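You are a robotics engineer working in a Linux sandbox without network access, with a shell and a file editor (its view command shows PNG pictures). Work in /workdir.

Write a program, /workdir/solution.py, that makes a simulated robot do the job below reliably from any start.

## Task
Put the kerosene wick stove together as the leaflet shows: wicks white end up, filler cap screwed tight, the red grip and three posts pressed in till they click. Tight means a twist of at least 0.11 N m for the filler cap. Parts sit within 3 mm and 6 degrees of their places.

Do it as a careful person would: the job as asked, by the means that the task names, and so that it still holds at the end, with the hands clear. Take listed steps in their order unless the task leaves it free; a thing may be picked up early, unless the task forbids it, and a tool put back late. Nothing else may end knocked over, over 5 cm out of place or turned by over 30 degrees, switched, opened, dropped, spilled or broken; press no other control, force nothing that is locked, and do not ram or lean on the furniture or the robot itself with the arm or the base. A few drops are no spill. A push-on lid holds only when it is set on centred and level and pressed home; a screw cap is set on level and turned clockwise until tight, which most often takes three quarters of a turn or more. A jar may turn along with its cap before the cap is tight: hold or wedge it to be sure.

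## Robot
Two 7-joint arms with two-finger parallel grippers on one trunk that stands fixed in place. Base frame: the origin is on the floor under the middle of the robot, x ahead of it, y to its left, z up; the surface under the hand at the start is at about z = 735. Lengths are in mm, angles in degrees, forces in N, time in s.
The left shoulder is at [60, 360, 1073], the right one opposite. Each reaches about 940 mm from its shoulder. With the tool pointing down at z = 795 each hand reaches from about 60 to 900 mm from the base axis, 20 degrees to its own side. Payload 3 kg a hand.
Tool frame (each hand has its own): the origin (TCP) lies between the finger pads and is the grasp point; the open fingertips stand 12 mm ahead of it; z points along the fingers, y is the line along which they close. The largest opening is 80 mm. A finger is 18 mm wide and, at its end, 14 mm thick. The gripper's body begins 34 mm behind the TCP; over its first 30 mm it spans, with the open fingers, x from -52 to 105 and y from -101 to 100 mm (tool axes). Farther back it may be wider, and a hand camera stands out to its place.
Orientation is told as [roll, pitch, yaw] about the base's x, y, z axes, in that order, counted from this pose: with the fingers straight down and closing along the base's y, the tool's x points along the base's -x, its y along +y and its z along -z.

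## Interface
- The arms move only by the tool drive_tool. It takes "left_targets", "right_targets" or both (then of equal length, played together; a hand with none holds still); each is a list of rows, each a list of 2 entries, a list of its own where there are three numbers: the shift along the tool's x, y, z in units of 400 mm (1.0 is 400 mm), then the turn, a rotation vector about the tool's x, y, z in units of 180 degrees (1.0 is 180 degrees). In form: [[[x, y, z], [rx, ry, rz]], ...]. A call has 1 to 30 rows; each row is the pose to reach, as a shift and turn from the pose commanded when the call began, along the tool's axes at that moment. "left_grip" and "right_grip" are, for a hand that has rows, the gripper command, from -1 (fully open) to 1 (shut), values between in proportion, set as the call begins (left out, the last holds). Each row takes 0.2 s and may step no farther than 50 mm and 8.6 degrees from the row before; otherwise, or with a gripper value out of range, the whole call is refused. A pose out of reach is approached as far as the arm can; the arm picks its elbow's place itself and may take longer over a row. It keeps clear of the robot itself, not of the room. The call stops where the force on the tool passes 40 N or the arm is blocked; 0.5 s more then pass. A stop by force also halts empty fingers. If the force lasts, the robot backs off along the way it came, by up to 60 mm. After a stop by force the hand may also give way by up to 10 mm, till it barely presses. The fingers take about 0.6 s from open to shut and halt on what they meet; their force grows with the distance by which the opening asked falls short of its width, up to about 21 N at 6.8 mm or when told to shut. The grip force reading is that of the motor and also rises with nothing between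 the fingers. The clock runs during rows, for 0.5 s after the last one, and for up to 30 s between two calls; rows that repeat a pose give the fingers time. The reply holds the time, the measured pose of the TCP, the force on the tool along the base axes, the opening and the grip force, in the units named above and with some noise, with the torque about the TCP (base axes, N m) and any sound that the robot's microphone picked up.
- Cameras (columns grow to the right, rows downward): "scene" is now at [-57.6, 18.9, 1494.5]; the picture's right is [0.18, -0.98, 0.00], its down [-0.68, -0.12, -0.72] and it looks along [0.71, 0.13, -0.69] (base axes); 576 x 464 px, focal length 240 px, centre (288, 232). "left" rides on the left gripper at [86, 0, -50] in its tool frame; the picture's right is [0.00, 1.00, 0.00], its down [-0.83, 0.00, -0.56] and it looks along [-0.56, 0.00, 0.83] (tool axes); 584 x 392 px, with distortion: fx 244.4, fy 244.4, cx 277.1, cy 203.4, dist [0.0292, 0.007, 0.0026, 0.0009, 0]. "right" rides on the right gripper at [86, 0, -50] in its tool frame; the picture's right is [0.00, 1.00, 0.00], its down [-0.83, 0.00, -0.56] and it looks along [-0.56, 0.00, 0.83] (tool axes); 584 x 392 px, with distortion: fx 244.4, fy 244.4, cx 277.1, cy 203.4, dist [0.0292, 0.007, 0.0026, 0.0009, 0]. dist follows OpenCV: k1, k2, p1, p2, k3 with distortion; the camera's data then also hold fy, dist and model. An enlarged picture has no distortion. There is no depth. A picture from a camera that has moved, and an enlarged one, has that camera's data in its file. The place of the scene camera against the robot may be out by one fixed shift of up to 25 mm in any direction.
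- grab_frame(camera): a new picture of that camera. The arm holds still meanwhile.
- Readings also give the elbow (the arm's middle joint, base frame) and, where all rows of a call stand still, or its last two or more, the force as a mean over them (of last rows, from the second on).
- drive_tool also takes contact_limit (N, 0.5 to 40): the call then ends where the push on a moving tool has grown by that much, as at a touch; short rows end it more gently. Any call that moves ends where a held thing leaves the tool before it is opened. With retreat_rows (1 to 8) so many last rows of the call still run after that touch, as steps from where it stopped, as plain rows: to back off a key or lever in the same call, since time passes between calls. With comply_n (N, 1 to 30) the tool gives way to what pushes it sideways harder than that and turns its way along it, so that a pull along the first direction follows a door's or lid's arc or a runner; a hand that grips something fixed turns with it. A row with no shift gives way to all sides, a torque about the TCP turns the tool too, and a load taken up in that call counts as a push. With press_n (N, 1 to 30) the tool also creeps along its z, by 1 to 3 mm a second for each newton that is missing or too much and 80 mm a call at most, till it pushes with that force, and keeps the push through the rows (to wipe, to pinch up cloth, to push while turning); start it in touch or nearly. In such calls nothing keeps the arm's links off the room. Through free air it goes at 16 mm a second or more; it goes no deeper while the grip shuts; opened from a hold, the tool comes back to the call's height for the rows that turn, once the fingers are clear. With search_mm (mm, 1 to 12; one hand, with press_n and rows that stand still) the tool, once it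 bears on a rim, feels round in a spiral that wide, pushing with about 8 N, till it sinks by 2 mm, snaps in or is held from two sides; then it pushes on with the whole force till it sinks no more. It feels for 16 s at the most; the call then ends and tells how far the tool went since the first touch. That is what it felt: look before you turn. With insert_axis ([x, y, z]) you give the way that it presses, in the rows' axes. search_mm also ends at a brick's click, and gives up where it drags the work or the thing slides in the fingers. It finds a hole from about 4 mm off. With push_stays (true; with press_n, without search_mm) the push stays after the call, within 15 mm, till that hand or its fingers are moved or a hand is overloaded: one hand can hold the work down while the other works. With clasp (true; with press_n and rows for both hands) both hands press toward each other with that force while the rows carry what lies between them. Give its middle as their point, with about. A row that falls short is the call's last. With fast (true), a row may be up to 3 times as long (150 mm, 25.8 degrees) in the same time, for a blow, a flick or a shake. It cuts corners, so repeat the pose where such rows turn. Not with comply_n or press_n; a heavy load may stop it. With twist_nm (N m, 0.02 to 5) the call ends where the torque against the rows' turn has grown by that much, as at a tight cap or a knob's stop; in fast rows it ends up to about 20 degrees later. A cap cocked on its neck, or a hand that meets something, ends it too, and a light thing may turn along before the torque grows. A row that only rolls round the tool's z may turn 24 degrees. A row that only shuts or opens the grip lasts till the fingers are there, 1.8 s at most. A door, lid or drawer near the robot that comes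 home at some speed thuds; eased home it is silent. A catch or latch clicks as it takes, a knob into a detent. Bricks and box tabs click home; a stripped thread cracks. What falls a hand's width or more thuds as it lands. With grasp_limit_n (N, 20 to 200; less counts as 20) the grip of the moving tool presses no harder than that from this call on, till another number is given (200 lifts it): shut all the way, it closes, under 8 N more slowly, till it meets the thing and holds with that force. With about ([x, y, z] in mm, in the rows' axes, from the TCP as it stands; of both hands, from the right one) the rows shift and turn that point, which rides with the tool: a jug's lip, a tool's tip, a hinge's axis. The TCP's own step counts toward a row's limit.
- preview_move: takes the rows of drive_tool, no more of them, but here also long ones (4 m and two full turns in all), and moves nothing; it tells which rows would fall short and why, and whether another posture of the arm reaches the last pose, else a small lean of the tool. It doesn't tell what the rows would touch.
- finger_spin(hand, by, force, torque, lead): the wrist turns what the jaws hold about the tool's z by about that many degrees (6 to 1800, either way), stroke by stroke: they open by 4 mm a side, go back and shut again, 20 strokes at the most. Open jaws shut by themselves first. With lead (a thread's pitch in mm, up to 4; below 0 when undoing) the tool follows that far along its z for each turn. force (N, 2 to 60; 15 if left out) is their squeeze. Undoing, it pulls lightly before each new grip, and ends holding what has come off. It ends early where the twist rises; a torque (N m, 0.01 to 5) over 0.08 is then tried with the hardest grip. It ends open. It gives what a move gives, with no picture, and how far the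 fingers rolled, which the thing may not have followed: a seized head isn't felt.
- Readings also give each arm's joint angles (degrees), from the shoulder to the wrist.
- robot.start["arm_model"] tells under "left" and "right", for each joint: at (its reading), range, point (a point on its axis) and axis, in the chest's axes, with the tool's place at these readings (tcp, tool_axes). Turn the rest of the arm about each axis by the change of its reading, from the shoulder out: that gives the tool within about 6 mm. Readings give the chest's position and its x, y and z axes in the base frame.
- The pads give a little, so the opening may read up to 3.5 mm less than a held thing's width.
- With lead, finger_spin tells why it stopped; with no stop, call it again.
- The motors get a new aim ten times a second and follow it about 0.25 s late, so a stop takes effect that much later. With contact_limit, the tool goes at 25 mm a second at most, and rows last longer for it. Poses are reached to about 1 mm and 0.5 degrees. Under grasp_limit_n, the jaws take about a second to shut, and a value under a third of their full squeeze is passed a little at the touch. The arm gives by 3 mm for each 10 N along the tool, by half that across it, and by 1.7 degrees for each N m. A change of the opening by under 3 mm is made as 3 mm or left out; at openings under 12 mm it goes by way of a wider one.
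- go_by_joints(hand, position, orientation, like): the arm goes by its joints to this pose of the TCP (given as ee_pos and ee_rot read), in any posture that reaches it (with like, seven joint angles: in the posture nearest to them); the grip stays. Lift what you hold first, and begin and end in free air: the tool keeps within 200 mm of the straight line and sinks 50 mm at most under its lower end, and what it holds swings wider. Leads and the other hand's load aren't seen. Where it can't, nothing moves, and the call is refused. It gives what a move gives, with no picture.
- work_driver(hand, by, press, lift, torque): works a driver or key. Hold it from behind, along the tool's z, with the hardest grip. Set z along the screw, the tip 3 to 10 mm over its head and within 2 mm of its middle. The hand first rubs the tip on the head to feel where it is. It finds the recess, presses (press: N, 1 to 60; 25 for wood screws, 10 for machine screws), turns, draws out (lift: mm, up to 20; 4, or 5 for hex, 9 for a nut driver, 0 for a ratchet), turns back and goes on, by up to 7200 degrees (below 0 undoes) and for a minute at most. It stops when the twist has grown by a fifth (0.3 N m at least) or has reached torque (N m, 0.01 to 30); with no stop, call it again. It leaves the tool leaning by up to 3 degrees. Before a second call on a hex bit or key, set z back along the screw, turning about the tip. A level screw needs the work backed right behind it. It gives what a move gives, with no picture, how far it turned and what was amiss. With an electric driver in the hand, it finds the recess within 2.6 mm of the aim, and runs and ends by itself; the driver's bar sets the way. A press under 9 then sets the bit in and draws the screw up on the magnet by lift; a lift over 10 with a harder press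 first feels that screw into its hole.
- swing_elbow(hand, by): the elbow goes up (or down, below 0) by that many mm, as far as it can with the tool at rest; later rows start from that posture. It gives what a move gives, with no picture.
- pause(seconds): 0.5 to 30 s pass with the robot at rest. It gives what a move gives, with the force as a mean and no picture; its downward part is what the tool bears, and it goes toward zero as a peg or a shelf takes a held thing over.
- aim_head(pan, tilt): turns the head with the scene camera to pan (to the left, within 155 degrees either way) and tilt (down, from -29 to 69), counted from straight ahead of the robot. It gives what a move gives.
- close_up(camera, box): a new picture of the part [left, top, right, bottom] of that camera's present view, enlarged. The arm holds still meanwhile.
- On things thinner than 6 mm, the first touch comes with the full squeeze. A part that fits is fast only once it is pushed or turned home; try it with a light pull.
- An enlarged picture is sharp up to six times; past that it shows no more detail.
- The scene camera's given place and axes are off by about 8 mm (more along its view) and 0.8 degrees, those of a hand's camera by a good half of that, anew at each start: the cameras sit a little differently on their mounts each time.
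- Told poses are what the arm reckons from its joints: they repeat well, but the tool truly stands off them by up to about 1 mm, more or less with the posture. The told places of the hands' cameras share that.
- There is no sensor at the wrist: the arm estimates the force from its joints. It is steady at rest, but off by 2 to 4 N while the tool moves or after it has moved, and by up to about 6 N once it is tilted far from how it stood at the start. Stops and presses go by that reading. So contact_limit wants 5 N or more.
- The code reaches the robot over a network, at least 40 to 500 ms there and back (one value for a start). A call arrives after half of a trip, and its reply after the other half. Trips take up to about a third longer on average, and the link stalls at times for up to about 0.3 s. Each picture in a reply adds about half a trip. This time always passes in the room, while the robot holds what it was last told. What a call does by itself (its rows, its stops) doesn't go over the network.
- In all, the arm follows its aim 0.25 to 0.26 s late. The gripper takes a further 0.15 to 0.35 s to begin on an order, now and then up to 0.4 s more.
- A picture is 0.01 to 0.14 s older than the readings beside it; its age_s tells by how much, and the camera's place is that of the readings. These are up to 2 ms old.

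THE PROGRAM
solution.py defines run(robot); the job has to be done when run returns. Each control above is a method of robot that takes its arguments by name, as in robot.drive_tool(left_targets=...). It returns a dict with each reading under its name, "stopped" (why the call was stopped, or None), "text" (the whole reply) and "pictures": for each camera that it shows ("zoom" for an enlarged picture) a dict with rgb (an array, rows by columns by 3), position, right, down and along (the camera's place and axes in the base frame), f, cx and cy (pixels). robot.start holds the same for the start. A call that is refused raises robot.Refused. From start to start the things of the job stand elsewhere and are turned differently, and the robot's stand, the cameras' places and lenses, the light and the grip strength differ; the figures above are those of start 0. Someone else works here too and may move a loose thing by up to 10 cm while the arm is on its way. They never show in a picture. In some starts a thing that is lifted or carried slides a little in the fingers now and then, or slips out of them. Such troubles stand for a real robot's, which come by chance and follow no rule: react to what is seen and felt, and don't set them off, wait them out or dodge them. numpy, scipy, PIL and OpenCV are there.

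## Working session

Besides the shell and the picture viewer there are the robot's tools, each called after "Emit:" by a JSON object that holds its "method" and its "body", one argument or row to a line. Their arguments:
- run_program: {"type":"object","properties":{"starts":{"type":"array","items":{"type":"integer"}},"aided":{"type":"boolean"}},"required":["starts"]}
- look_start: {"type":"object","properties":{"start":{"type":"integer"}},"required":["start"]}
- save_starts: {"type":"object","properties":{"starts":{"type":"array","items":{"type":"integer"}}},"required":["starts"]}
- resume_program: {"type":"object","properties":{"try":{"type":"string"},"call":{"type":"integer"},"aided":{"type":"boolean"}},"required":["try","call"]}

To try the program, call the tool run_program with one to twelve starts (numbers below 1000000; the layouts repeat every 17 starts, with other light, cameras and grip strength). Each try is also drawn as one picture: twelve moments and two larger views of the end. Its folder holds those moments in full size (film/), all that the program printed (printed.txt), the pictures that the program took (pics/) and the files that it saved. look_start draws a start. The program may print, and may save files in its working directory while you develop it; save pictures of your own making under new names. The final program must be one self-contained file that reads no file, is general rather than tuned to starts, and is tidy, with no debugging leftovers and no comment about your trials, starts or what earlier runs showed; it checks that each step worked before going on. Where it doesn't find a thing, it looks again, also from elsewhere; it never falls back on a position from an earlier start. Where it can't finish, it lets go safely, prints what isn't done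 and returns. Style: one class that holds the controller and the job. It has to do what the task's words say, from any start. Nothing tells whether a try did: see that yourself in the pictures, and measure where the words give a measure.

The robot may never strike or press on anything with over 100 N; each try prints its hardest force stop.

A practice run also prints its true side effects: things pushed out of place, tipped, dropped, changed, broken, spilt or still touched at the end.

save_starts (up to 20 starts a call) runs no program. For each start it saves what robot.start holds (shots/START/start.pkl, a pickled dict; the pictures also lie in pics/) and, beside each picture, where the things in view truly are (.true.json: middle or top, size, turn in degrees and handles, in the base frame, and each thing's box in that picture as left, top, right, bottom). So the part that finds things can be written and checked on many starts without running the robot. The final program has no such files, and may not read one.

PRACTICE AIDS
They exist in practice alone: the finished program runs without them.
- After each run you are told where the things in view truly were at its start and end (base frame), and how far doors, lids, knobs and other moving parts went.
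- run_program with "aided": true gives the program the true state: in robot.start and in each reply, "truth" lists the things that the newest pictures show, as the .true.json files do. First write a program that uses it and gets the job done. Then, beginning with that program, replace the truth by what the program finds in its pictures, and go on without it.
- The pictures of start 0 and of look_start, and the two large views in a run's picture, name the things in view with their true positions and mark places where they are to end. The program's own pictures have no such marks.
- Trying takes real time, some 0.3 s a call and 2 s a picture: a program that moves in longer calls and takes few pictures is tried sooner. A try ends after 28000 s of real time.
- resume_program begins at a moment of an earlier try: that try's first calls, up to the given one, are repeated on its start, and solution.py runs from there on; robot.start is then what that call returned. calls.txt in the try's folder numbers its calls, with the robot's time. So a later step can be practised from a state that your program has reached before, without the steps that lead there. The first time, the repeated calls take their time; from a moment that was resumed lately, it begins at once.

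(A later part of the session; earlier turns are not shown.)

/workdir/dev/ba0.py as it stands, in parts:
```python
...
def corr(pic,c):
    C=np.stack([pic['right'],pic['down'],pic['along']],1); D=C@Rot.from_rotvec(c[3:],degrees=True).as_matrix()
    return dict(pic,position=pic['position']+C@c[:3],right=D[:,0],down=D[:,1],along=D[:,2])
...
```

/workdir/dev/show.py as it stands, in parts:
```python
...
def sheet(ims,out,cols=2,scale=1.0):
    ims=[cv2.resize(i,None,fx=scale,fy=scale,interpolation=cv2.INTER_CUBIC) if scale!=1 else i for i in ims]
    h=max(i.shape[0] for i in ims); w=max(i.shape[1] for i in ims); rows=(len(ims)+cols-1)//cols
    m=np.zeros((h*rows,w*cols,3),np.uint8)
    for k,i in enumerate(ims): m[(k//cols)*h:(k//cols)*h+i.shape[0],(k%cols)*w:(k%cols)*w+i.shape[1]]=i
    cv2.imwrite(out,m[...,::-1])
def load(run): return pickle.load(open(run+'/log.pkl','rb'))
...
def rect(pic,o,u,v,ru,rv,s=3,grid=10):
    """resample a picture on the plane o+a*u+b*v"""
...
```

View /workdir/tmp/a.png

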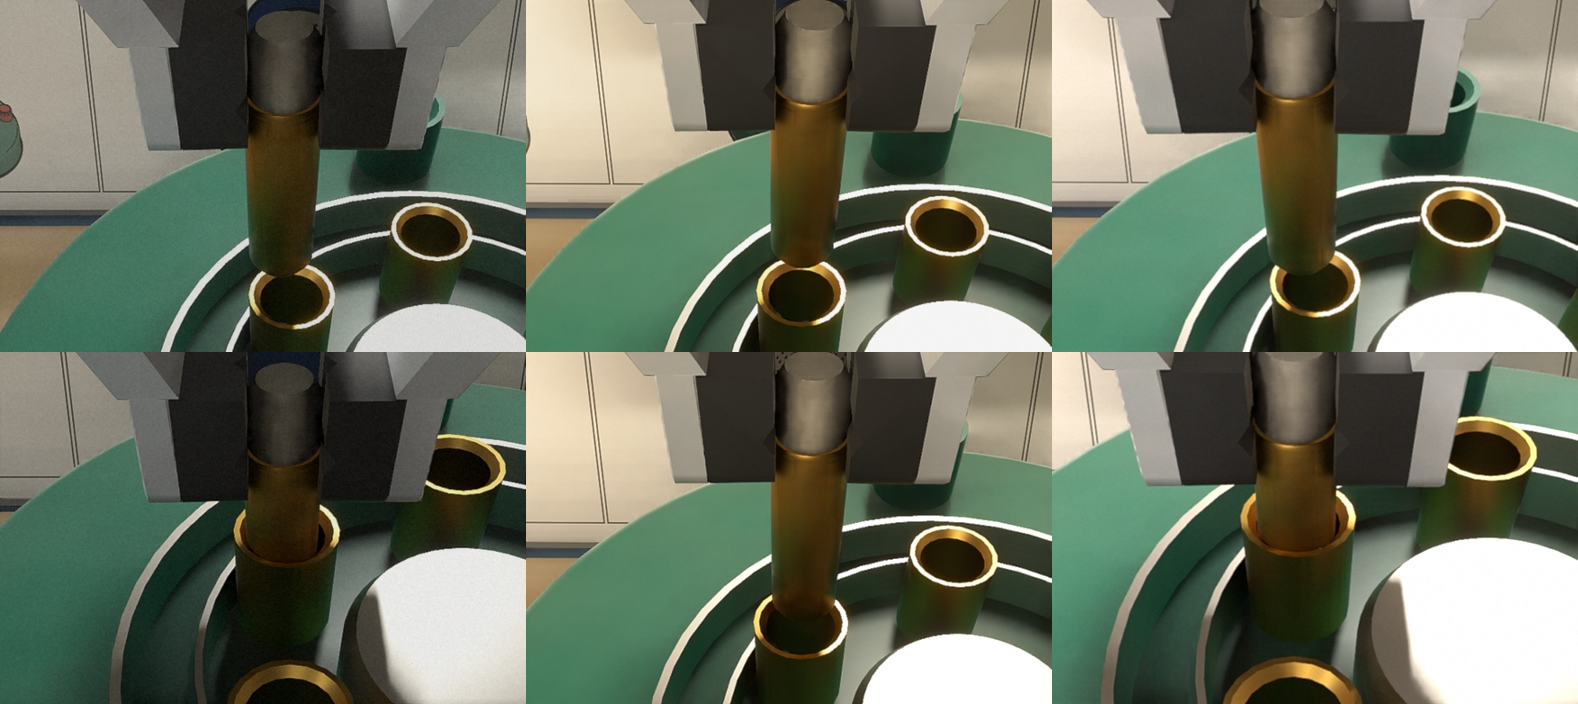

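```bash
cd /workdir; python3 - <<'E'
import sys; sys.path.insert(0,'dev')
from show import *
from ba0 import corr
X,Y,Z=np.eye(3)
L=load('runs/005_start0')
a=rect(L[20]['pic'],[797,90,772],-Y,-X,(80,460),(20,220),2.3)
b=rect(L[19]['pic'],[727,-220,747],-Y,-Z,(-55,55),(-145,-85),7.6,5)
L=load('runs/008_start15'); cal=np.load('tmp/cal15.npy')
p=corr(L[-3]['pic'],cal)
c=rect(p,[747,190,735],-Y,-X,(-800,400),(-350,300),0.72,50)
d=rect(L[-2]['pic'],[747,190,735],-Y,-X,(-900,1000),(-500,400),0.46,100)
sheet([a,b,c,d],'tmp/a.png',2)
E
```

```text
(no output)
```

View /workdir/tmp/a.png

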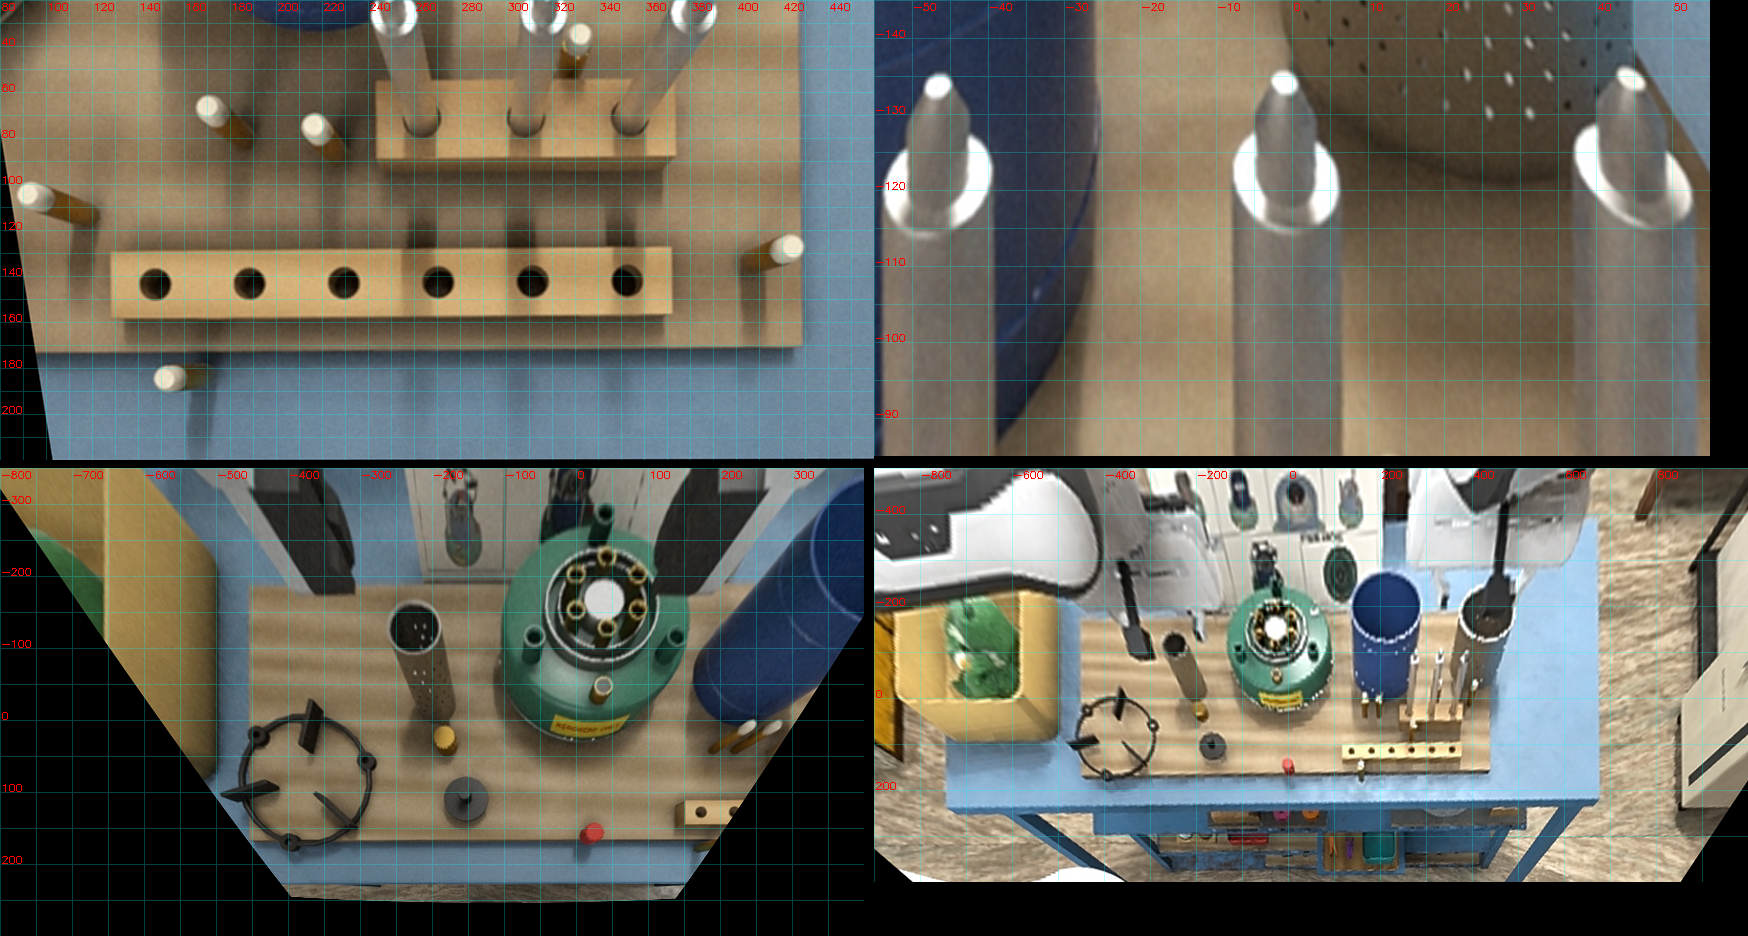

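```bash
cd /workdir; ls; ls dev runs; cat dev/lib.py; cat solution.py
```

```text
dev
pics
runs
shots
solution.py
start0
tmp
dev:
__pycache__
ba0.py
ba1.py
fitc.py
kin.py
lib.py
mont.py
sheet.py
show.py

runs:
002_start1
003_start0
004_start0
005_start0
006_start0
007_start0
007_start1
007_start7
007_start8
008_start15
009_start15
009_start32
009_start49
009_start66
import numpy as np, time, pickle, os
from scipy.spatial.transform import Rotation as Rot
R0=np.diag([-1.,1.,-1.])
def rpy(r,p,y): return Rot.from_euler('xyz',[r,p,y],degrees=True).as_matrix()@R0
def to_rpy(R): return Rot.from_matrix(R@R0).as_euler('xyz',degrees=True)
def unit(v): v=np.asarray(v,float); return v/np.linalg.norm(v)
CAMP=np.array([86.,0,-50.])
CAMR=np.array([[0,1,0],[-0.8269,0,-0.5623],[-0.5623,0,0.8269]]).T
class Bot:
    def __init__(s,robot):
        s.r=robot; s.last=robot.start; s.log=[]; s.cmd={h:s.pose(h) for h in ('left','right')}; s.quiet=False
    def pose(s,h):
        return np.array(s.last[h+'_ee_pos'],float), rpy(*s.last[h+'_ee_rot'])
    def call(s,name,**k):
        t=time.time()
        r=getattr(s.r,name)(**k)
        if 'left_ee_pos' in r: s.last=r
        s.dt=time.time()-t
        return r
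    def rows(s,h,p,R,step=45,turn=8,hold=0):
        p0,Rc=s.cmd[h]
        d=Rc.T@(np.asarray(p,float)-p0); w=Rot.from_matrix(Rc.T@R).as_rotvec(degrees=True)
        n=max(1,int(np.ceil(np.linalg.norm(d)/step)),int(np.ceil(np.linalg.norm(w)/turn)))
        rows=[[(d*(i+1)/n/400).tolist(),(w*(i+1)/n/180).tolist()] for i in range(n)]
        return rows+[rows[-1]]*hold
    def move(s,h,p,R=None,grip=None,step=45,turn=8,hold=0,**k):
        if R is None: R=s.cmd[h][1]
        while True:
            rows=s.rows(h,p,R,step,turn,hold)
            a={h+'_targets':rows[:30]}
            if grip is not None: a[h+'_grip']=grip
            r=s.call('drive_tool',**a,**k)
            p0,Rc=s.cmd[h]; e=rows[:30][-1]
            s.cmd[h]=(p0+Rc@np.array(e[0])*400,Rc@Rot.from_rotvec(np.array(e[1])*np.pi).as_matrix())
            if r['stopped'] or 'press_n' in k or 'comply_n' in k or np.linalg.norm(s.cmd[h][0]-s.pose(h)[0])>15: s.cmd[h]=s.pose(h)
            if len(rows)<=30 or r['stopped']: break
        q,Q=s.pose(h)
        print('move',h,np.round(p,1),np.round(to_rpy(R),1),'err',np.round(q-p,1),np.round(Rot.from_matrix(Q@R.T).as_rotvec(degrees=True),2),'F',r[h+'_ft_force'],'op',r[h+'_opening'],'t',r['time_s'],r['stopped'] or '',extra(r))
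        return r
    def zoom(s,cam,box,tag=''):
        r=s.call('close_up',camera=cam,box=[float(b) for b in box]); p=r['pictures']['zoom']
        s.log.append(dict(tag=tag,cam=cam,pic=p,state={k:v for k,v in s.last.items() if k not in('pictures','text')}))
        return p
    def frame(s,cam,tag=''):
        r=s.call('grab_frame',camera=cam); p=r['pictures'][cam]
        s.log.append(dict(tag=tag,cam=cam,pic=p,state={k:v for k,v in s.last.items() if k not in('pictures','text')}))
        return p
    def save(s,name='log.pkl'): pickle.dump(s.log,open(name,'wb'))
def project(pic,P):
    P=np.atleast_2d(np.asarray(P,float))-pic['position']
    z=P@pic['along']; x=P@pic['right']/z; y=P@pic['down']/z
    if 'dist' in pic:
        k1,k2,p1,p2,k3=pic['dist']; r2=x*x+y*y; k=1+k1*r2+k2*r2**2+k3*r2**3
        x,y=x*k+2*p1*x*y+p2*(r2+2*x*x), y*k+p1*(r2+2*y*y)+2*p2*x*y
    return np.stack([pic['f']*x+pic['cx'],pic.get('fy',pic['f'])*y+pic['cy']],1)
def ray(pic,uv):
    uv=np.atleast_2d(np.asarray(uv,float))
    x=(uv[:,0]-pic['cx'])/pic['f']; y=(uv[:,1]-pic['cy'])/pic.get('fy',pic['f'])
    if 'dist' in pic:
        k1,k2,p1,p2,k3=pic['dist']; x0,y0=x,y
        for _ in range(10):
            r2=x*x+y*y; k=1+k1*r2+k2*r2**2+k3*r2**3
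            x,y=(x0-2*p1*x*y-p2*(r2+2*x*x))/k,(y0-p1*(r2+2*y*y)-2*p2*x*y)/k
    d=x[:,None]*pic['right']+y[:,None]*pic['down']+pic['along']
    return d/np.linalg.norm(d,axis=1,keepdims=True)
def onplane(pic,uv,z):
    d=ray(pic,uv); return pic['position']+d*((z-pic['position'][2])/d[:,2])[:,None]
def campic(b,h):
    p,R=b.pose(h); s=b.r.start['pictures'][h]; C=R@CAMR
    return dict(position=p+R@CAMP,right=C[:,0],down=C[:,1],along=C[:,2],f=s['f'],cx=s['cx'],cy=s['cy'])
def zoom_at(b,h,P,half,tag=''):
    c=campic(b,h); u,v=project(c,P)[0]; d=(np.asarray(P)-c['position'])@c['along']
    w=c['f']*half/d; hh=w*392/584
    return b.zoom(h,[u-w,v-hh,u+w,v+hh],tag)
def look(b,h,P,dist,R):
    C=R@CAMR; return b.move(h,np.asarray(P,float)-dist*C[:,2]-R@CAMP,R)

def extra(r):
    known=('time_s','left_','right_','chest','head pan','left joints','right joints')
    return ' | '.join(l for l in r['text'].split('\n') if not l.startswith(known) and not l.startswith('stopped'))
def tank0(robot):
    post=max([t['centre'] for t in robot.start['truth'] if 'post' in t['name']],key=lambda c:c[1])
    return np.array([post[0]+130,post[1]+265,0.])
def pol(r,a,z=0): return np.array([r*np.cos(np.radians(a)),r*np.sin(np.radians(a)),z])
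def truth(b,names,cam='scene'):
    r=b.call('grab_frame',camera=cam); out=[t for t in r['truth'] if any(n in t['name'] for n in names)]
    for t in out: print('   T',t['name'],t['centre'],'yaw',t['yaw'],'tilt',t['tilt'],t['foot_top_z'])
    return out
def done():
    print('.'*1500)
def startno(): return int(os.getcwd().split('start')[-1].split('_')[0])
def gw(w): return float(np.clip(1-w/40,-1,1))
V=rpy(0,0,0); Z=np.array([0,0,1.])
def pick(b,h,p,R,w,up=60,**k):
    p=np.asarray(p,float)
    b.move(h,p+Z*up,R,grip=gw(w)); b.move(h,p,R,step=25); b.move(h,p,R,grip=1,**k); b.move(h,p+Z*up,R,step=30)
def inhand(b,h,tag,half=45,dz=10):
    p,R=b.pose(h); return zoom_at(b,h,p+R[:,2]*dz,half,tag)
def show(b,h,r):
    print('   ',b.pose(h)[0],r[h+'_ee_rot'],'F',r[h+'_ft_force'],'M',r[h+'_wrist_torque'],'op',r[h+'_opening'],r[h+'_finger_force'],'t',r['time_s'],r['stopped'],extra(r))
import sys,os
sys.path.insert(0,'/workdir/dev')
from lib import *
def run(robot):
    b=Bot(robot); h='left'; v=startno()//17
    T=np.array([809.6,190.2,0])
    # cap
    pick(b,h,[702,366,764.5+3],V,45,up=90); inhand(b,h,'cap')
    N=T+pol(87,180)
    off=np.array([[0,0,0],[1.5,0,0],[0,0,0],[0,2.5,0]][v])
    Y=rpy(0,0,60 if v>=2 else 0)
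    b.move(h,N+off+Z*845,Y); inhand(b,h,'cap above')
    b.move(h,N+off+Z*815,Y,contact_limit=6,step=3); inhand(b,h,'cap on')
    if v<2:
        r=b.call('finger_spin',hand=h,by=720,force=20,torque=0.15,lead=3); show(b,h,r); b.cmd[h]=b.pose(h)
        inhand(b,h,'cap spun')
    else:
        for k in range(3):
            p,R=b.cmd[h]
            r=b.move(h,p,R@Rot.from_euler('z',150,degrees=True).as_matrix(),turn=12,press_n=5,twist_nm=0.15); show(b,h,r)
            inhand(b,h,'cap turned')
            p,R=b.cmd[h]; b.move(h,p,R,grip=gw(38))
            if r['stopped']: break
            b.move(h,p,Y,turn=22); b.move(h,p,Y,grip=1)
    b.move(h,b.pose(h)[0]+Z*60,V); inhand(b,h,'cap done',45,60); truth(b,['cap','tank'],'left')
    # wicks
    for k,(w,a) in enumerate((([694,16,793],120),([694,-13,793],180),([567,25,781],60))):
        pick(b,h,np.array(w)+[0,0,-3.0],rpy(0,0,90 if k<2 else 0),22,up=100)
        S=T+pol(36,a); off=np.array([[[0,0],[0,1],[0,2]],[[1,0],[2,0],[3,0]],[[0,1.5],[0,3],[0,4]],[[-1.5,0],[-3,0],[-2,2]]][v][k]+[0])
        b.move(h,S+off+Z*870,rpy(0,0,0)); inhand(b,h,'wick',45,25)
        if v<2:
            r=b.move(h,S+off+Z*835,contact_limit=8,step=3); show(b,h,r)
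        else:
            b.move(h,S+off+Z*862)
            r=b.move(h,S+off+Z*862,press_n=8,search_mm=4,hold=2); show(b,h,r)
        inhand(b,h,'wick in',45,25)
        b.move(h,b.cmd[h][0],grip=gw(22)); b.move(h,b.cmd[h][0]+Z*60)
        truth(b,['wick t','tank'],'left')
    inhand(b,h,'end',100,60)
    b.save(); done()
```

```bash
cd /workdir; cat dev/show.py dev/kin.py dev/ba0.py dev/ba1.py dev/mont.py
```

```text
import sys,pickle,numpy as np,cv2
sys.path.insert(0,'/workdir/dev')
from lib import *
def sheet(ims,out,cols=2,scale=1.0):
    ims=[cv2.resize(i,None,fx=scale,fy=scale,interpolation=cv2.INTER_CUBIC) if scale!=1 else i for i in ims]
    h=max(i.shape[0] for i in ims); w=max(i.shape[1] for i in ims); rows=(len(ims)+cols-1)//cols
    m=np.zeros((h*rows,w*cols,3),np.uint8)
    for k,i in enumerate(ims): m[(k//cols)*h:(k//cols)*h+i.shape[0],(k%cols)*w:(k%cols)*w+i.shape[1]]=i
    cv2.imwrite(out,m[...,::-1])
def load(run): return pickle.load(open(run+'/log.pkl','rb'))
def lab(im,t):
    im=np.ascontiguousarray(im).copy(); cv2.putText(im,t,(3,14),cv2.FONT_HERSHEY_SIMPLEX,.5,(255,0,255),1); return im
def rect(pic,o,u,v,ru,rv,s=3,grid=10):
    """resample a picture on the plane o+a*u+b*v"""
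    a=np.arange(ru[0],ru[1],1/s); b=np.arange(rv[0],rv[1],1/s); A,B=np.meshgrid(a,b)
    P=np.asarray(o,float)+A.reshape(-1,1)*np.asarray(u,float)+B.reshape(-1,1)*np.asarray(v,float)
    uv=project(pic,P).astype(np.float32).reshape(*A.shape,2)
    im=cv2.remap(np.ascontiguousarray(pic['rgb']),uv[...,0]-.5,uv[...,1]-.5,cv2.INTER_CUBIC)
    if grid:
        ov=im.copy()
        for g in np.arange(np.ceil(ru[0]/grid)*grid,ru[1],grid):
            x=int(round((g-ru[0])*s)); cv2.line(ov,(x,0),(x,im.shape[0]),(0,255,255),1)
            if g%(2*grid)==0: cv2.putText(im,'%d'%g,(x+1,10),0,.35,(255,0,0),1);cv2.putText(ov,'%d'%g,(x+1,10),0,.35,(255,0,0),1)
        for g in np.arange(np.ceil(rv[0]/grid)*grid,rv[1],grid):
            y=int(round((g-rv[0])*s)); cv2.line(ov,(0,y),(im.shape[1],y),(0,255,255),1)
            if g%(2*grid)==0: cv2.putText(im,'%d'%g,(1,y-1),0,.35,(255,0,0),1);cv2.putText(ov,'%d'%g,(1,y-1),0,.35,(255,0,0),1)
        im=cv2.addWeighted(im,.75,ov,.25,0)
    return im
if __name__=='__main__':
    L=load(sys.argv[1]); idx=[int(a) for a in sys.argv[4:]] or range(len(L))
    sheet([lab(L[i]['pic']['rgb'],f"{i} {L[i]['tag']}") for i in idx],'tmp/a.png',int(sys.argv[2]),float(sys.argv[3]))
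import numpy as np,pickle
from scipy.spatial.transform import Rotation as Rot
def fk(m,q):
    R=np.eye(3); t=np.zeros(3); pts=[];axs=[]
    for a0,p,ax,a in zip(m['at'],m['point'],m['axis'],q):
        p=np.array(p); ax=np.array(ax)/np.linalg.norm(ax)
        pts.append(R@p+t); axs.append(R@ax)
        Q=Rot.from_rotvec(ax*np.radians(a-a0)).as_matrix()
        t=R@(p-Q@p)+t; R=R@Q
    return R@np.array(m['tcp'])+t+[0,0,1073],R@np.array(m['tool_axes']).T,np.array(pts)+[0,0,1073],np.array(axs)
if __name__=='__main__':
    np.set_printoptions(precision=3,suppress=True)
    m=pickle.load(open('shots/0/start.pkl','rb'))['arm_model']
    for h in m:
        print(h,m[h]['range']); 
        for x in fk(m[h],np.zeros(7)): print(x)
import sys; sys.path.insert(0,'dev')
from show import *
from scipy.optimize import least_squares
L=load('runs/005_start0')
names=['neck','pR','pL','pF','w0','w1','w2','w3','w4','w5','boss','spin']
obs={7:((0,0),[(346.5,116),(170,227),(528,226),(357,433),(349,242),(276,278),(286,342),(353,370),(421,341),(424,277),(352,302),(199,376)]),
8:((759,0),[(1237,149),(1017,84),(1249,325),(943,366),(1135,232),(1048,206),(987,255),(1011,321),(1088,341),(1150,302),(1071,270),(863,214)]),
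9:((0,509),[(240,695),(235,860),(450,637),(532,898),(341,772),(329,838),(390,875),(464,854),(485,793),(423,748),(405,807),(372,939)]),
11:((759,509),[(1103,654),(925,742),(1287,743),(1114,881),(1108,759),(1035,783),(1046,827),(1112,845),(1177,827),(1182,784),(1110,796),(964,845)])}
def corr(pic,c):
    C=np.stack([pic['right'],pic['down'],pic['along']],1); D=C@Rot.from_rotvec(c[3:],degrees=True).as_matrix()
    return dict(pic,position=pic['position']+C@c[:3],right=D[:,0],down=D[:,1],along=D[:,2])
def res(x):
    P=x[6:].reshape(-1,3); r=[x[:3]/4*.5,x[3:6]/.4*.5]
    for i,(o,pts) in obs.items():
        uv=(np.array(pts)+.5-o)/1.3
        r.append((project(corr(L[i]['pic'],x[:6]),P)-uv).ravel())
    return np.concatenate(r)
if __name__=='__main__':
    s=least_squares(res,np.r_[np.zeros(6),np.tile([832,100,810],12)])
    print(s.x[:6].round(2),np.std(s.fun))
    P=s.x[6:].reshape(-1,3); c=P[10]
    for n,p in zip(names,P): d=p-c; print(n,p.round(1),'r %.1f ang %.1f'%(np.hypot(*d[:2]),np.degrees(np.arctan2(d[1],d[0]))))
    for i in (7,8): print({k:v for k,v in L[i]['pic'].items() if k!='rgb'}, L[i]['state']['left_ee_pos'],L[i]['state']['left_ee_rot'])
import sys; sys.path.insert(0,'dev')
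from show import *
from ba0 import corr
from scipy.optimize import least_squares
from scipy.ndimage import map_coordinates,gaussian_filter1d
def samp(pic,P,gray):
    uv=project(pic,P.reshape(-1,3))-.5
    return map_coordinates(gray,[uv[:,1],uv[:,0]],order=1,mode='nearest').reshape(P.shape[:-1])
def circle(pic,c,r,sign,search,band=0.8):
    g=pic['rgb'].astype(float).mean(2); c=np.array(c,float)
    a=np.linspace(0,2*np.pi,48,endpoint=False); e=np.stack([np.cos(a),np.sin(a),0*a],1)
    if search:
        d=np.arange(-search,search+.01,.4); O=np.stack(np.meshgrid(d,d,[0]),-1).reshape(-1,1,3)
        sc=np.clip(sign*(samp(pic,c+O+e*(r-.7),g)-samp(pic,c+O+e*(r+.7),g)),-30,30).mean(1); c=c+O[np.argmax(sc),0]
    for it in range(3):
        t=np.arange(-band-.5,band+.51,.05); prof=samp(pic,c+e[:,None]*(r+t)[None,:,None],g)
        gr=-sign*gaussian_filter1d(prof,3,axis=1,order=1)[:,10:-10]; k=gr.argmax(1); w=gr.max(1)
        ok=(w>.3*np.median(w))&(k>0)&(k<gr.shape[1]-1); off=t[10:-10][k]
        A=np.c_[e[:,:2],np.ones(len(e))]
        if ok.sum()<20: return None
        s=least_squares(lambda x:A[ok]@x-off[ok],np.zeros(3),loss='cauchy',f_scale=.15); c[:2]+=s.x[:2]; r+=s.x[2]
    return c,r,ok.mean(),np.median(abs(s.fun))
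if __name__=='__main__':
    L=load('runs/008_start15'); T=np.array([807,190,0.])
    F={f'w{a}':(pol(35,a,817),8.3,1) for a in range(0,360,60)}
    F.update({f'p{a}':(pol(82,a,813),11,1) for a in range(0,360,120)})
    F.update(neck=(pol(85,180,809),10,1),boss=(pol(0,0,811),21.5,1),ring2=(pol(0,0,805),61,1),ring1=(pol(0,0,803),48,1))
    names=list(F); P=np.array([T+F[n][0] for n in names]); rad={n:F[n][1] for n in names}; cal=np.zeros(6)
    for rnd,search in enumerate((5,2,1)):
        obs=[];rr={n:[] for n in names}
        for i in range(9):
            pic=corr(L[i]['pic'],cal)
            for j,n in enumerate(names):
                if rnd==0 and n.startswith('ring'): continue
                m=circle(pic,P[j],rad[n],F[n][2],search,1.2)
                if m and m[2]>.6 and m[3]<.2: obs.append((i,j,project(pic,m[0])[0])); rr[n].append(m[1])
        def res(x):
            Q=x[6:].reshape(-1,3); pics=[corr(L[i]['pic'],x[:6]) for i in range(9)]
            return np.concatenate([x[:3]/8,x[3:6]/.8,(Q-P).ravel()/50]+[project(pics[i],Q[j])[0]-uv for i,j,uv in obs])
        s=least_squares(res,np.r_[cal,P.ravel()],loss='soft_l1'); cal=s.x[:6]; P=s.x[6:].reshape(-1,3)
        for n in names:
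            if rr[n]: rad[n]=np.median(rr[n])
        print(len(obs),cal.round(2),np.median(abs(s.fun[6+P.size:])))
    c=P[:6].mean(0)
    for n,p in zip(names,P): d=p-c; print(n,p.round(2),'R %.2f ang %.1f rad %.2f n %d'%(np.hypot(*d[:2]),np.degrees(np.arctan2(d[1],d[0])),rad[n],len(rr[n])))
    e=s.fun[6+P.size:].reshape(-1,2); ii=np.array([o[0] for o in obs])
    for i in range(9): print(i,np.median(e[ii==i],0).round(2),e[ii==i].std(0).round(2),(ii==i).sum())
    np.save('tmp/cal15.npy',cal)
import sys
from PIL import Image, ImageDraw
def mont(out, files, cols=2, scale=1.0):
    ims=[Image.open(f).convert('RGB') for f in files]
    ims=[i.resize((int(i.width*scale),int(i.height*scale)),Image.LANCZOS) for i in ims]
    w=max(i.width for i in ims);h=max(i.height for i in ims)
    rows=(len(ims)+cols-1)//cols
    m=Image.new('RGB',(w*cols,h*rows))
    for k,i in enumerate(ims):
        ImageDraw.Draw(i).text((3,3),'/'.join(files[k].split('/')[-3:]),fill=(255,0,255))
        m.paste(i,((k%cols)*w,(k//cols)*h))
    m.save(out)
if __name__=='__main__':
    mont(sys.argv[1],sys.argv[4:],int(sys.argv[2]),float(sys.argv[3]))
```

View /workdir/start0/pics/000_scene.png

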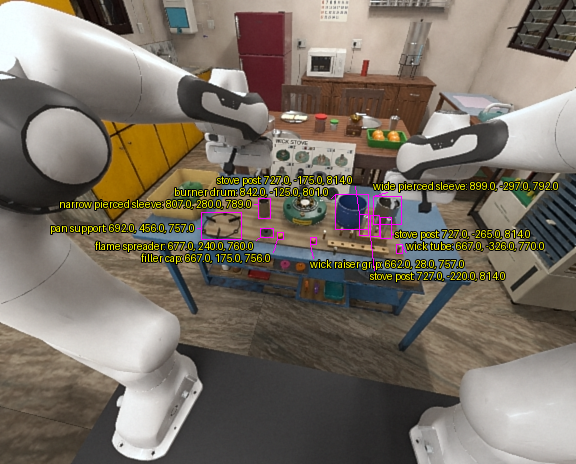

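```bash
cd /workdir; cat > dev/lay.py <<'E'
import json,glob,sys
def lay(k):
    out={}
    for f in sorted(glob.glob(f'/workdir/shots/{k}/pics/*.true.json')):
        d=json.load(open(f))
        if isinstance(d,dict): d=d.get('things',d)
        for t in d:
            out[(t['name'],tuple(t['centre']))]=t
    return list(out.values())
if __name__=='__main__':
    for k in map(int,sys.argv[1:]):
        print('layout',k)
        for t in sorted(lay(k),key=lambda t:t['name']): print('  ',t['name'],t['centre'],t.get('size'),t['yaw'],t['tilt'],t['foot_top_z'])
E
python3 dev/lay.py 0 9 1; ls shots/0/pics; ls runs/009_start15 runs/009_start15/*| head -40
```

```text
layout 0
   burner drum [842.0, -125.0, 801.0] [131.0, 131.0, 108.0] -90.0 0 [747.0, 855.0]
   filler cap [667.0, 175.0, 756.0] [29.0, 29.0, 18.0] 166.0 0 [747.0, 764.0]
   flame spreader [677.0, 240.0, 760.0] [57.0, 57.0, 27.0] -90.0 0 [747.0, 774.0]
   narrow pierced sleeve [807.0, 280.0, 789.0] [52.0, 50.0, 84.0] -90.0 0 [747.0, 831.0]
   pan support [692.0, 456.0, 757.0] [177.0, 190.0, 23.0] -80.0 0 [746.0, 769.0]
   stove post [727.0, -175.0, 814.0] [14.0, 14.0, 134.0] -90.0 0 [747.0, 881.0]
   stove post [727.0, -220.0, 814.0] [14.0, 14.0, 134.0] -90.0 0 [747.0, 881.0]
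   stove post [727.0, -265.0, 814.0] [14.0, 14.0, 134.0] -90.0 0 [747.0, 881.0]
   wick raiser grip [662.0, 28.0, 757.0] [24.0, 24.0, 20.0] -114.0 0 [747.0, 766.0]
   wick tube [691.0, -17.0, 770.0] [12.0, 12.0, 46.0] -178.0 0 [747.0, 793.0]
   wick tube [615.0, -67.0, 758.0] [12.0, 12.0, 46.0] 42.0 0 [735.0, 781.0]
   wick tube [726.0, -90.0, 770.0] [12.0, 12.0, 46.0] 87.0 0 [747.0, 793.0]
   wick tube [718.0, -133.0, 770.0] [12.0, 12.0, 46.0] 162.0 0 [747.0, 793.0]
   wick tube [667.0, -326.0, 770.0] [12.0, 12.0, 46.0] 119.0 0 [747.0, 793.0]
   wick tube [754.0, -241.0, 770.0] [12.0, 12.0, 46.0] -4.0 0 [747.0, 793.0]
   wide pierced sleeve [899.0, -297.0, 792.0] [103.0, 103.0, 90.0] -115.0 0 [747.0, 837.0]
layout 9
   burner drum [792.0, -125.0, 801.0] [131.0, 131.0, 108.0] -90.0 0 [747.0, 855.0]
   filler cap [627.0, 130.0, 756.0] [29.0, 29.0, 18.0] -90.0 0 [747.0, 764.0]
   flame spreader [625.0, 224.0, 760.0] [57.0, 57.0, 27.0] 4.0 0 [747.0, 774.0]
   narrow pierced sleeve [757.0, 280.0, 789.0] [52.0, 50.0, 84.0] -90.0 0 [747.0, 831.0]
   pan support [683.0, 425.0, 757.0] [177.0, 190.0, 23.0] -75.0 0 [746.0, 769.0]
   stove post [677.0, -175.0, 814.0] [14.0, 14.0, 134.0] -90.0 0 [747.0, 881.0]
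   stove post [677.0, -220.0, 814.0] [14.0, 14.0, 134.0] -90.0 0 [747.0, 881.0]
   stove post [677.0, -265.0, 814.0] [14.0, 14.0, 134.0] -90.0 0 [747.0, 881.0]
   wick raiser grip [636.0, -2.0, 757.0] [24.0, 24.0, 20.0] -42.0 0 [747.0, 766.0]
   wick tube [660.0, -82.0, 770.0] [12.0, 12.0, 46.0] -149.0 0 [747.0, 793.0]
   wick tube [549.0, -51.0, 741.0] [12.0, 12.0, 46.0] -89.0 90 [733.0, 748.0]
   wick tube [694.0, -95.0, 770.0] [12.0, 12.0, 46.0] -98.0 0 [747.0, 793.0]
   wick tube [566.0, -126.0, 758.0] [12.0, 12.0, 46.0] -54.0 0 [735.0, 781.0]
   wick tube [578.0, -274.0, 770.0] [12.0, 12.0, 46.0] -87.0 0 [747.0, 793.0]
   wick tube [585.0, -216.0, 770.0] [12.0, 12.0, 46.0] -91.0 0 [747.0, 793.0]
   wide pierced sleeve [784.0, -306.0, 792.0] [103.0, 103.0, 90.0] 147.0 0 [747.0, 837.0]
layout 1
   burner drum [842.0, -75.0, 801.0] [131.0, 131.0, 108.0] -90.0 0 [747.0, 855.0]
   filler cap [677.0, 180.0, 756.0] [29.0, 29.0, 18.0] -90.0 0 [747.0, 764.0]
   flame spreader [677.0, 290.0, 760.0] [57.0, 57.0, 27.0] -90.0 0 [747.0, 774.0]
   narrow pierced sleeve [807.0, 330.0, 789.0] [52.0, 50.0, 84.0] -90.0 0 [747.0, 831.0]
   pan support [812.0, 513.0, 757.0] [177.0, 190.0, 23.0] 94.0 0 [746.0, 769.0]
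   stove post [727.0, -125.0, 814.0] [14.0, 14.0, 134.0] -90.0 0 [747.0, 881.0]
   stove post [727.0, -170.0, 814.0] [14.0, 14.0, 134.0] -90.0 0 [747.0, 881.0]
   stove post [727.0, -215.0, 814.0] [14.0, 14.0, 134.0] -90.0 0 [747.0, 881.0]
   wick raiser grip [688.0, 67.0, 757.0] [24.0, 24.0, 20.0] -117.0 0 [747.0, 766.0]
   wick tube [711.0, -22.0, 770.0] [12.0, 12.0, 46.0] 138.0 0 [747.0, 793.0]
   wick tube [614.0, -98.0, 758.0] [12.0, 12.0, 46.0] -117.0 0 [735.0, 781.0]
   wick tube [689.0, -125.0, 770.0] [12.0, 12.0, 46.0] -132.0 0 [747.0, 793.0]
   wick tube [632.0, 30.0, 770.0] [12.0, 12.0, 46.0] -165.0 0 [747.0, 793.0]
   wick tube [765.0, -187.0, 770.0] [12.0, 12.0, 46.0] -59.0 0 [747.0, 793.0]
   wick tube [699.0, -202.0, 770.0] [12.0, 12.0, 46.0] 98.0 0 [747.0, 793.0]
   wide pierced sleeve [862.0, -253.0, 792.0] [103.0, 103.0, 90.0] 151.0 0 [747.0, 837.0]
000_left.json
000_left.png
000_left.true.json
000_right.json
000_right.png
000_right.true.json
000_scene.json
000_scene.png
000_scene.true.json
runs/009_start15/calls.txt
runs/009_start15/film.png
runs/009_start15/log.pkl
runs/009_start15/printed.txt
runs/009_start15/solution.py

runs/009_start15:
calls.txt
film
film.png
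log.pkl
pics
printed.txt
solution.py

runs/009_start15/film:
00_0s.png
01_6s.png
02_13s.png
03_34s.png
04_41s.png
05_47s.png
06_53s.png
07_60s.png
08_66s.png
09_77s.png
10_83s.png
11_86s.png

runs/009_start15/pics:
000_left.json
000_left.png
000_right.json
000_right.png
000_scene.json
000_scene.png
006_zoom.json
006_zoom.png
008_zoom.json
008_zoom.png
```

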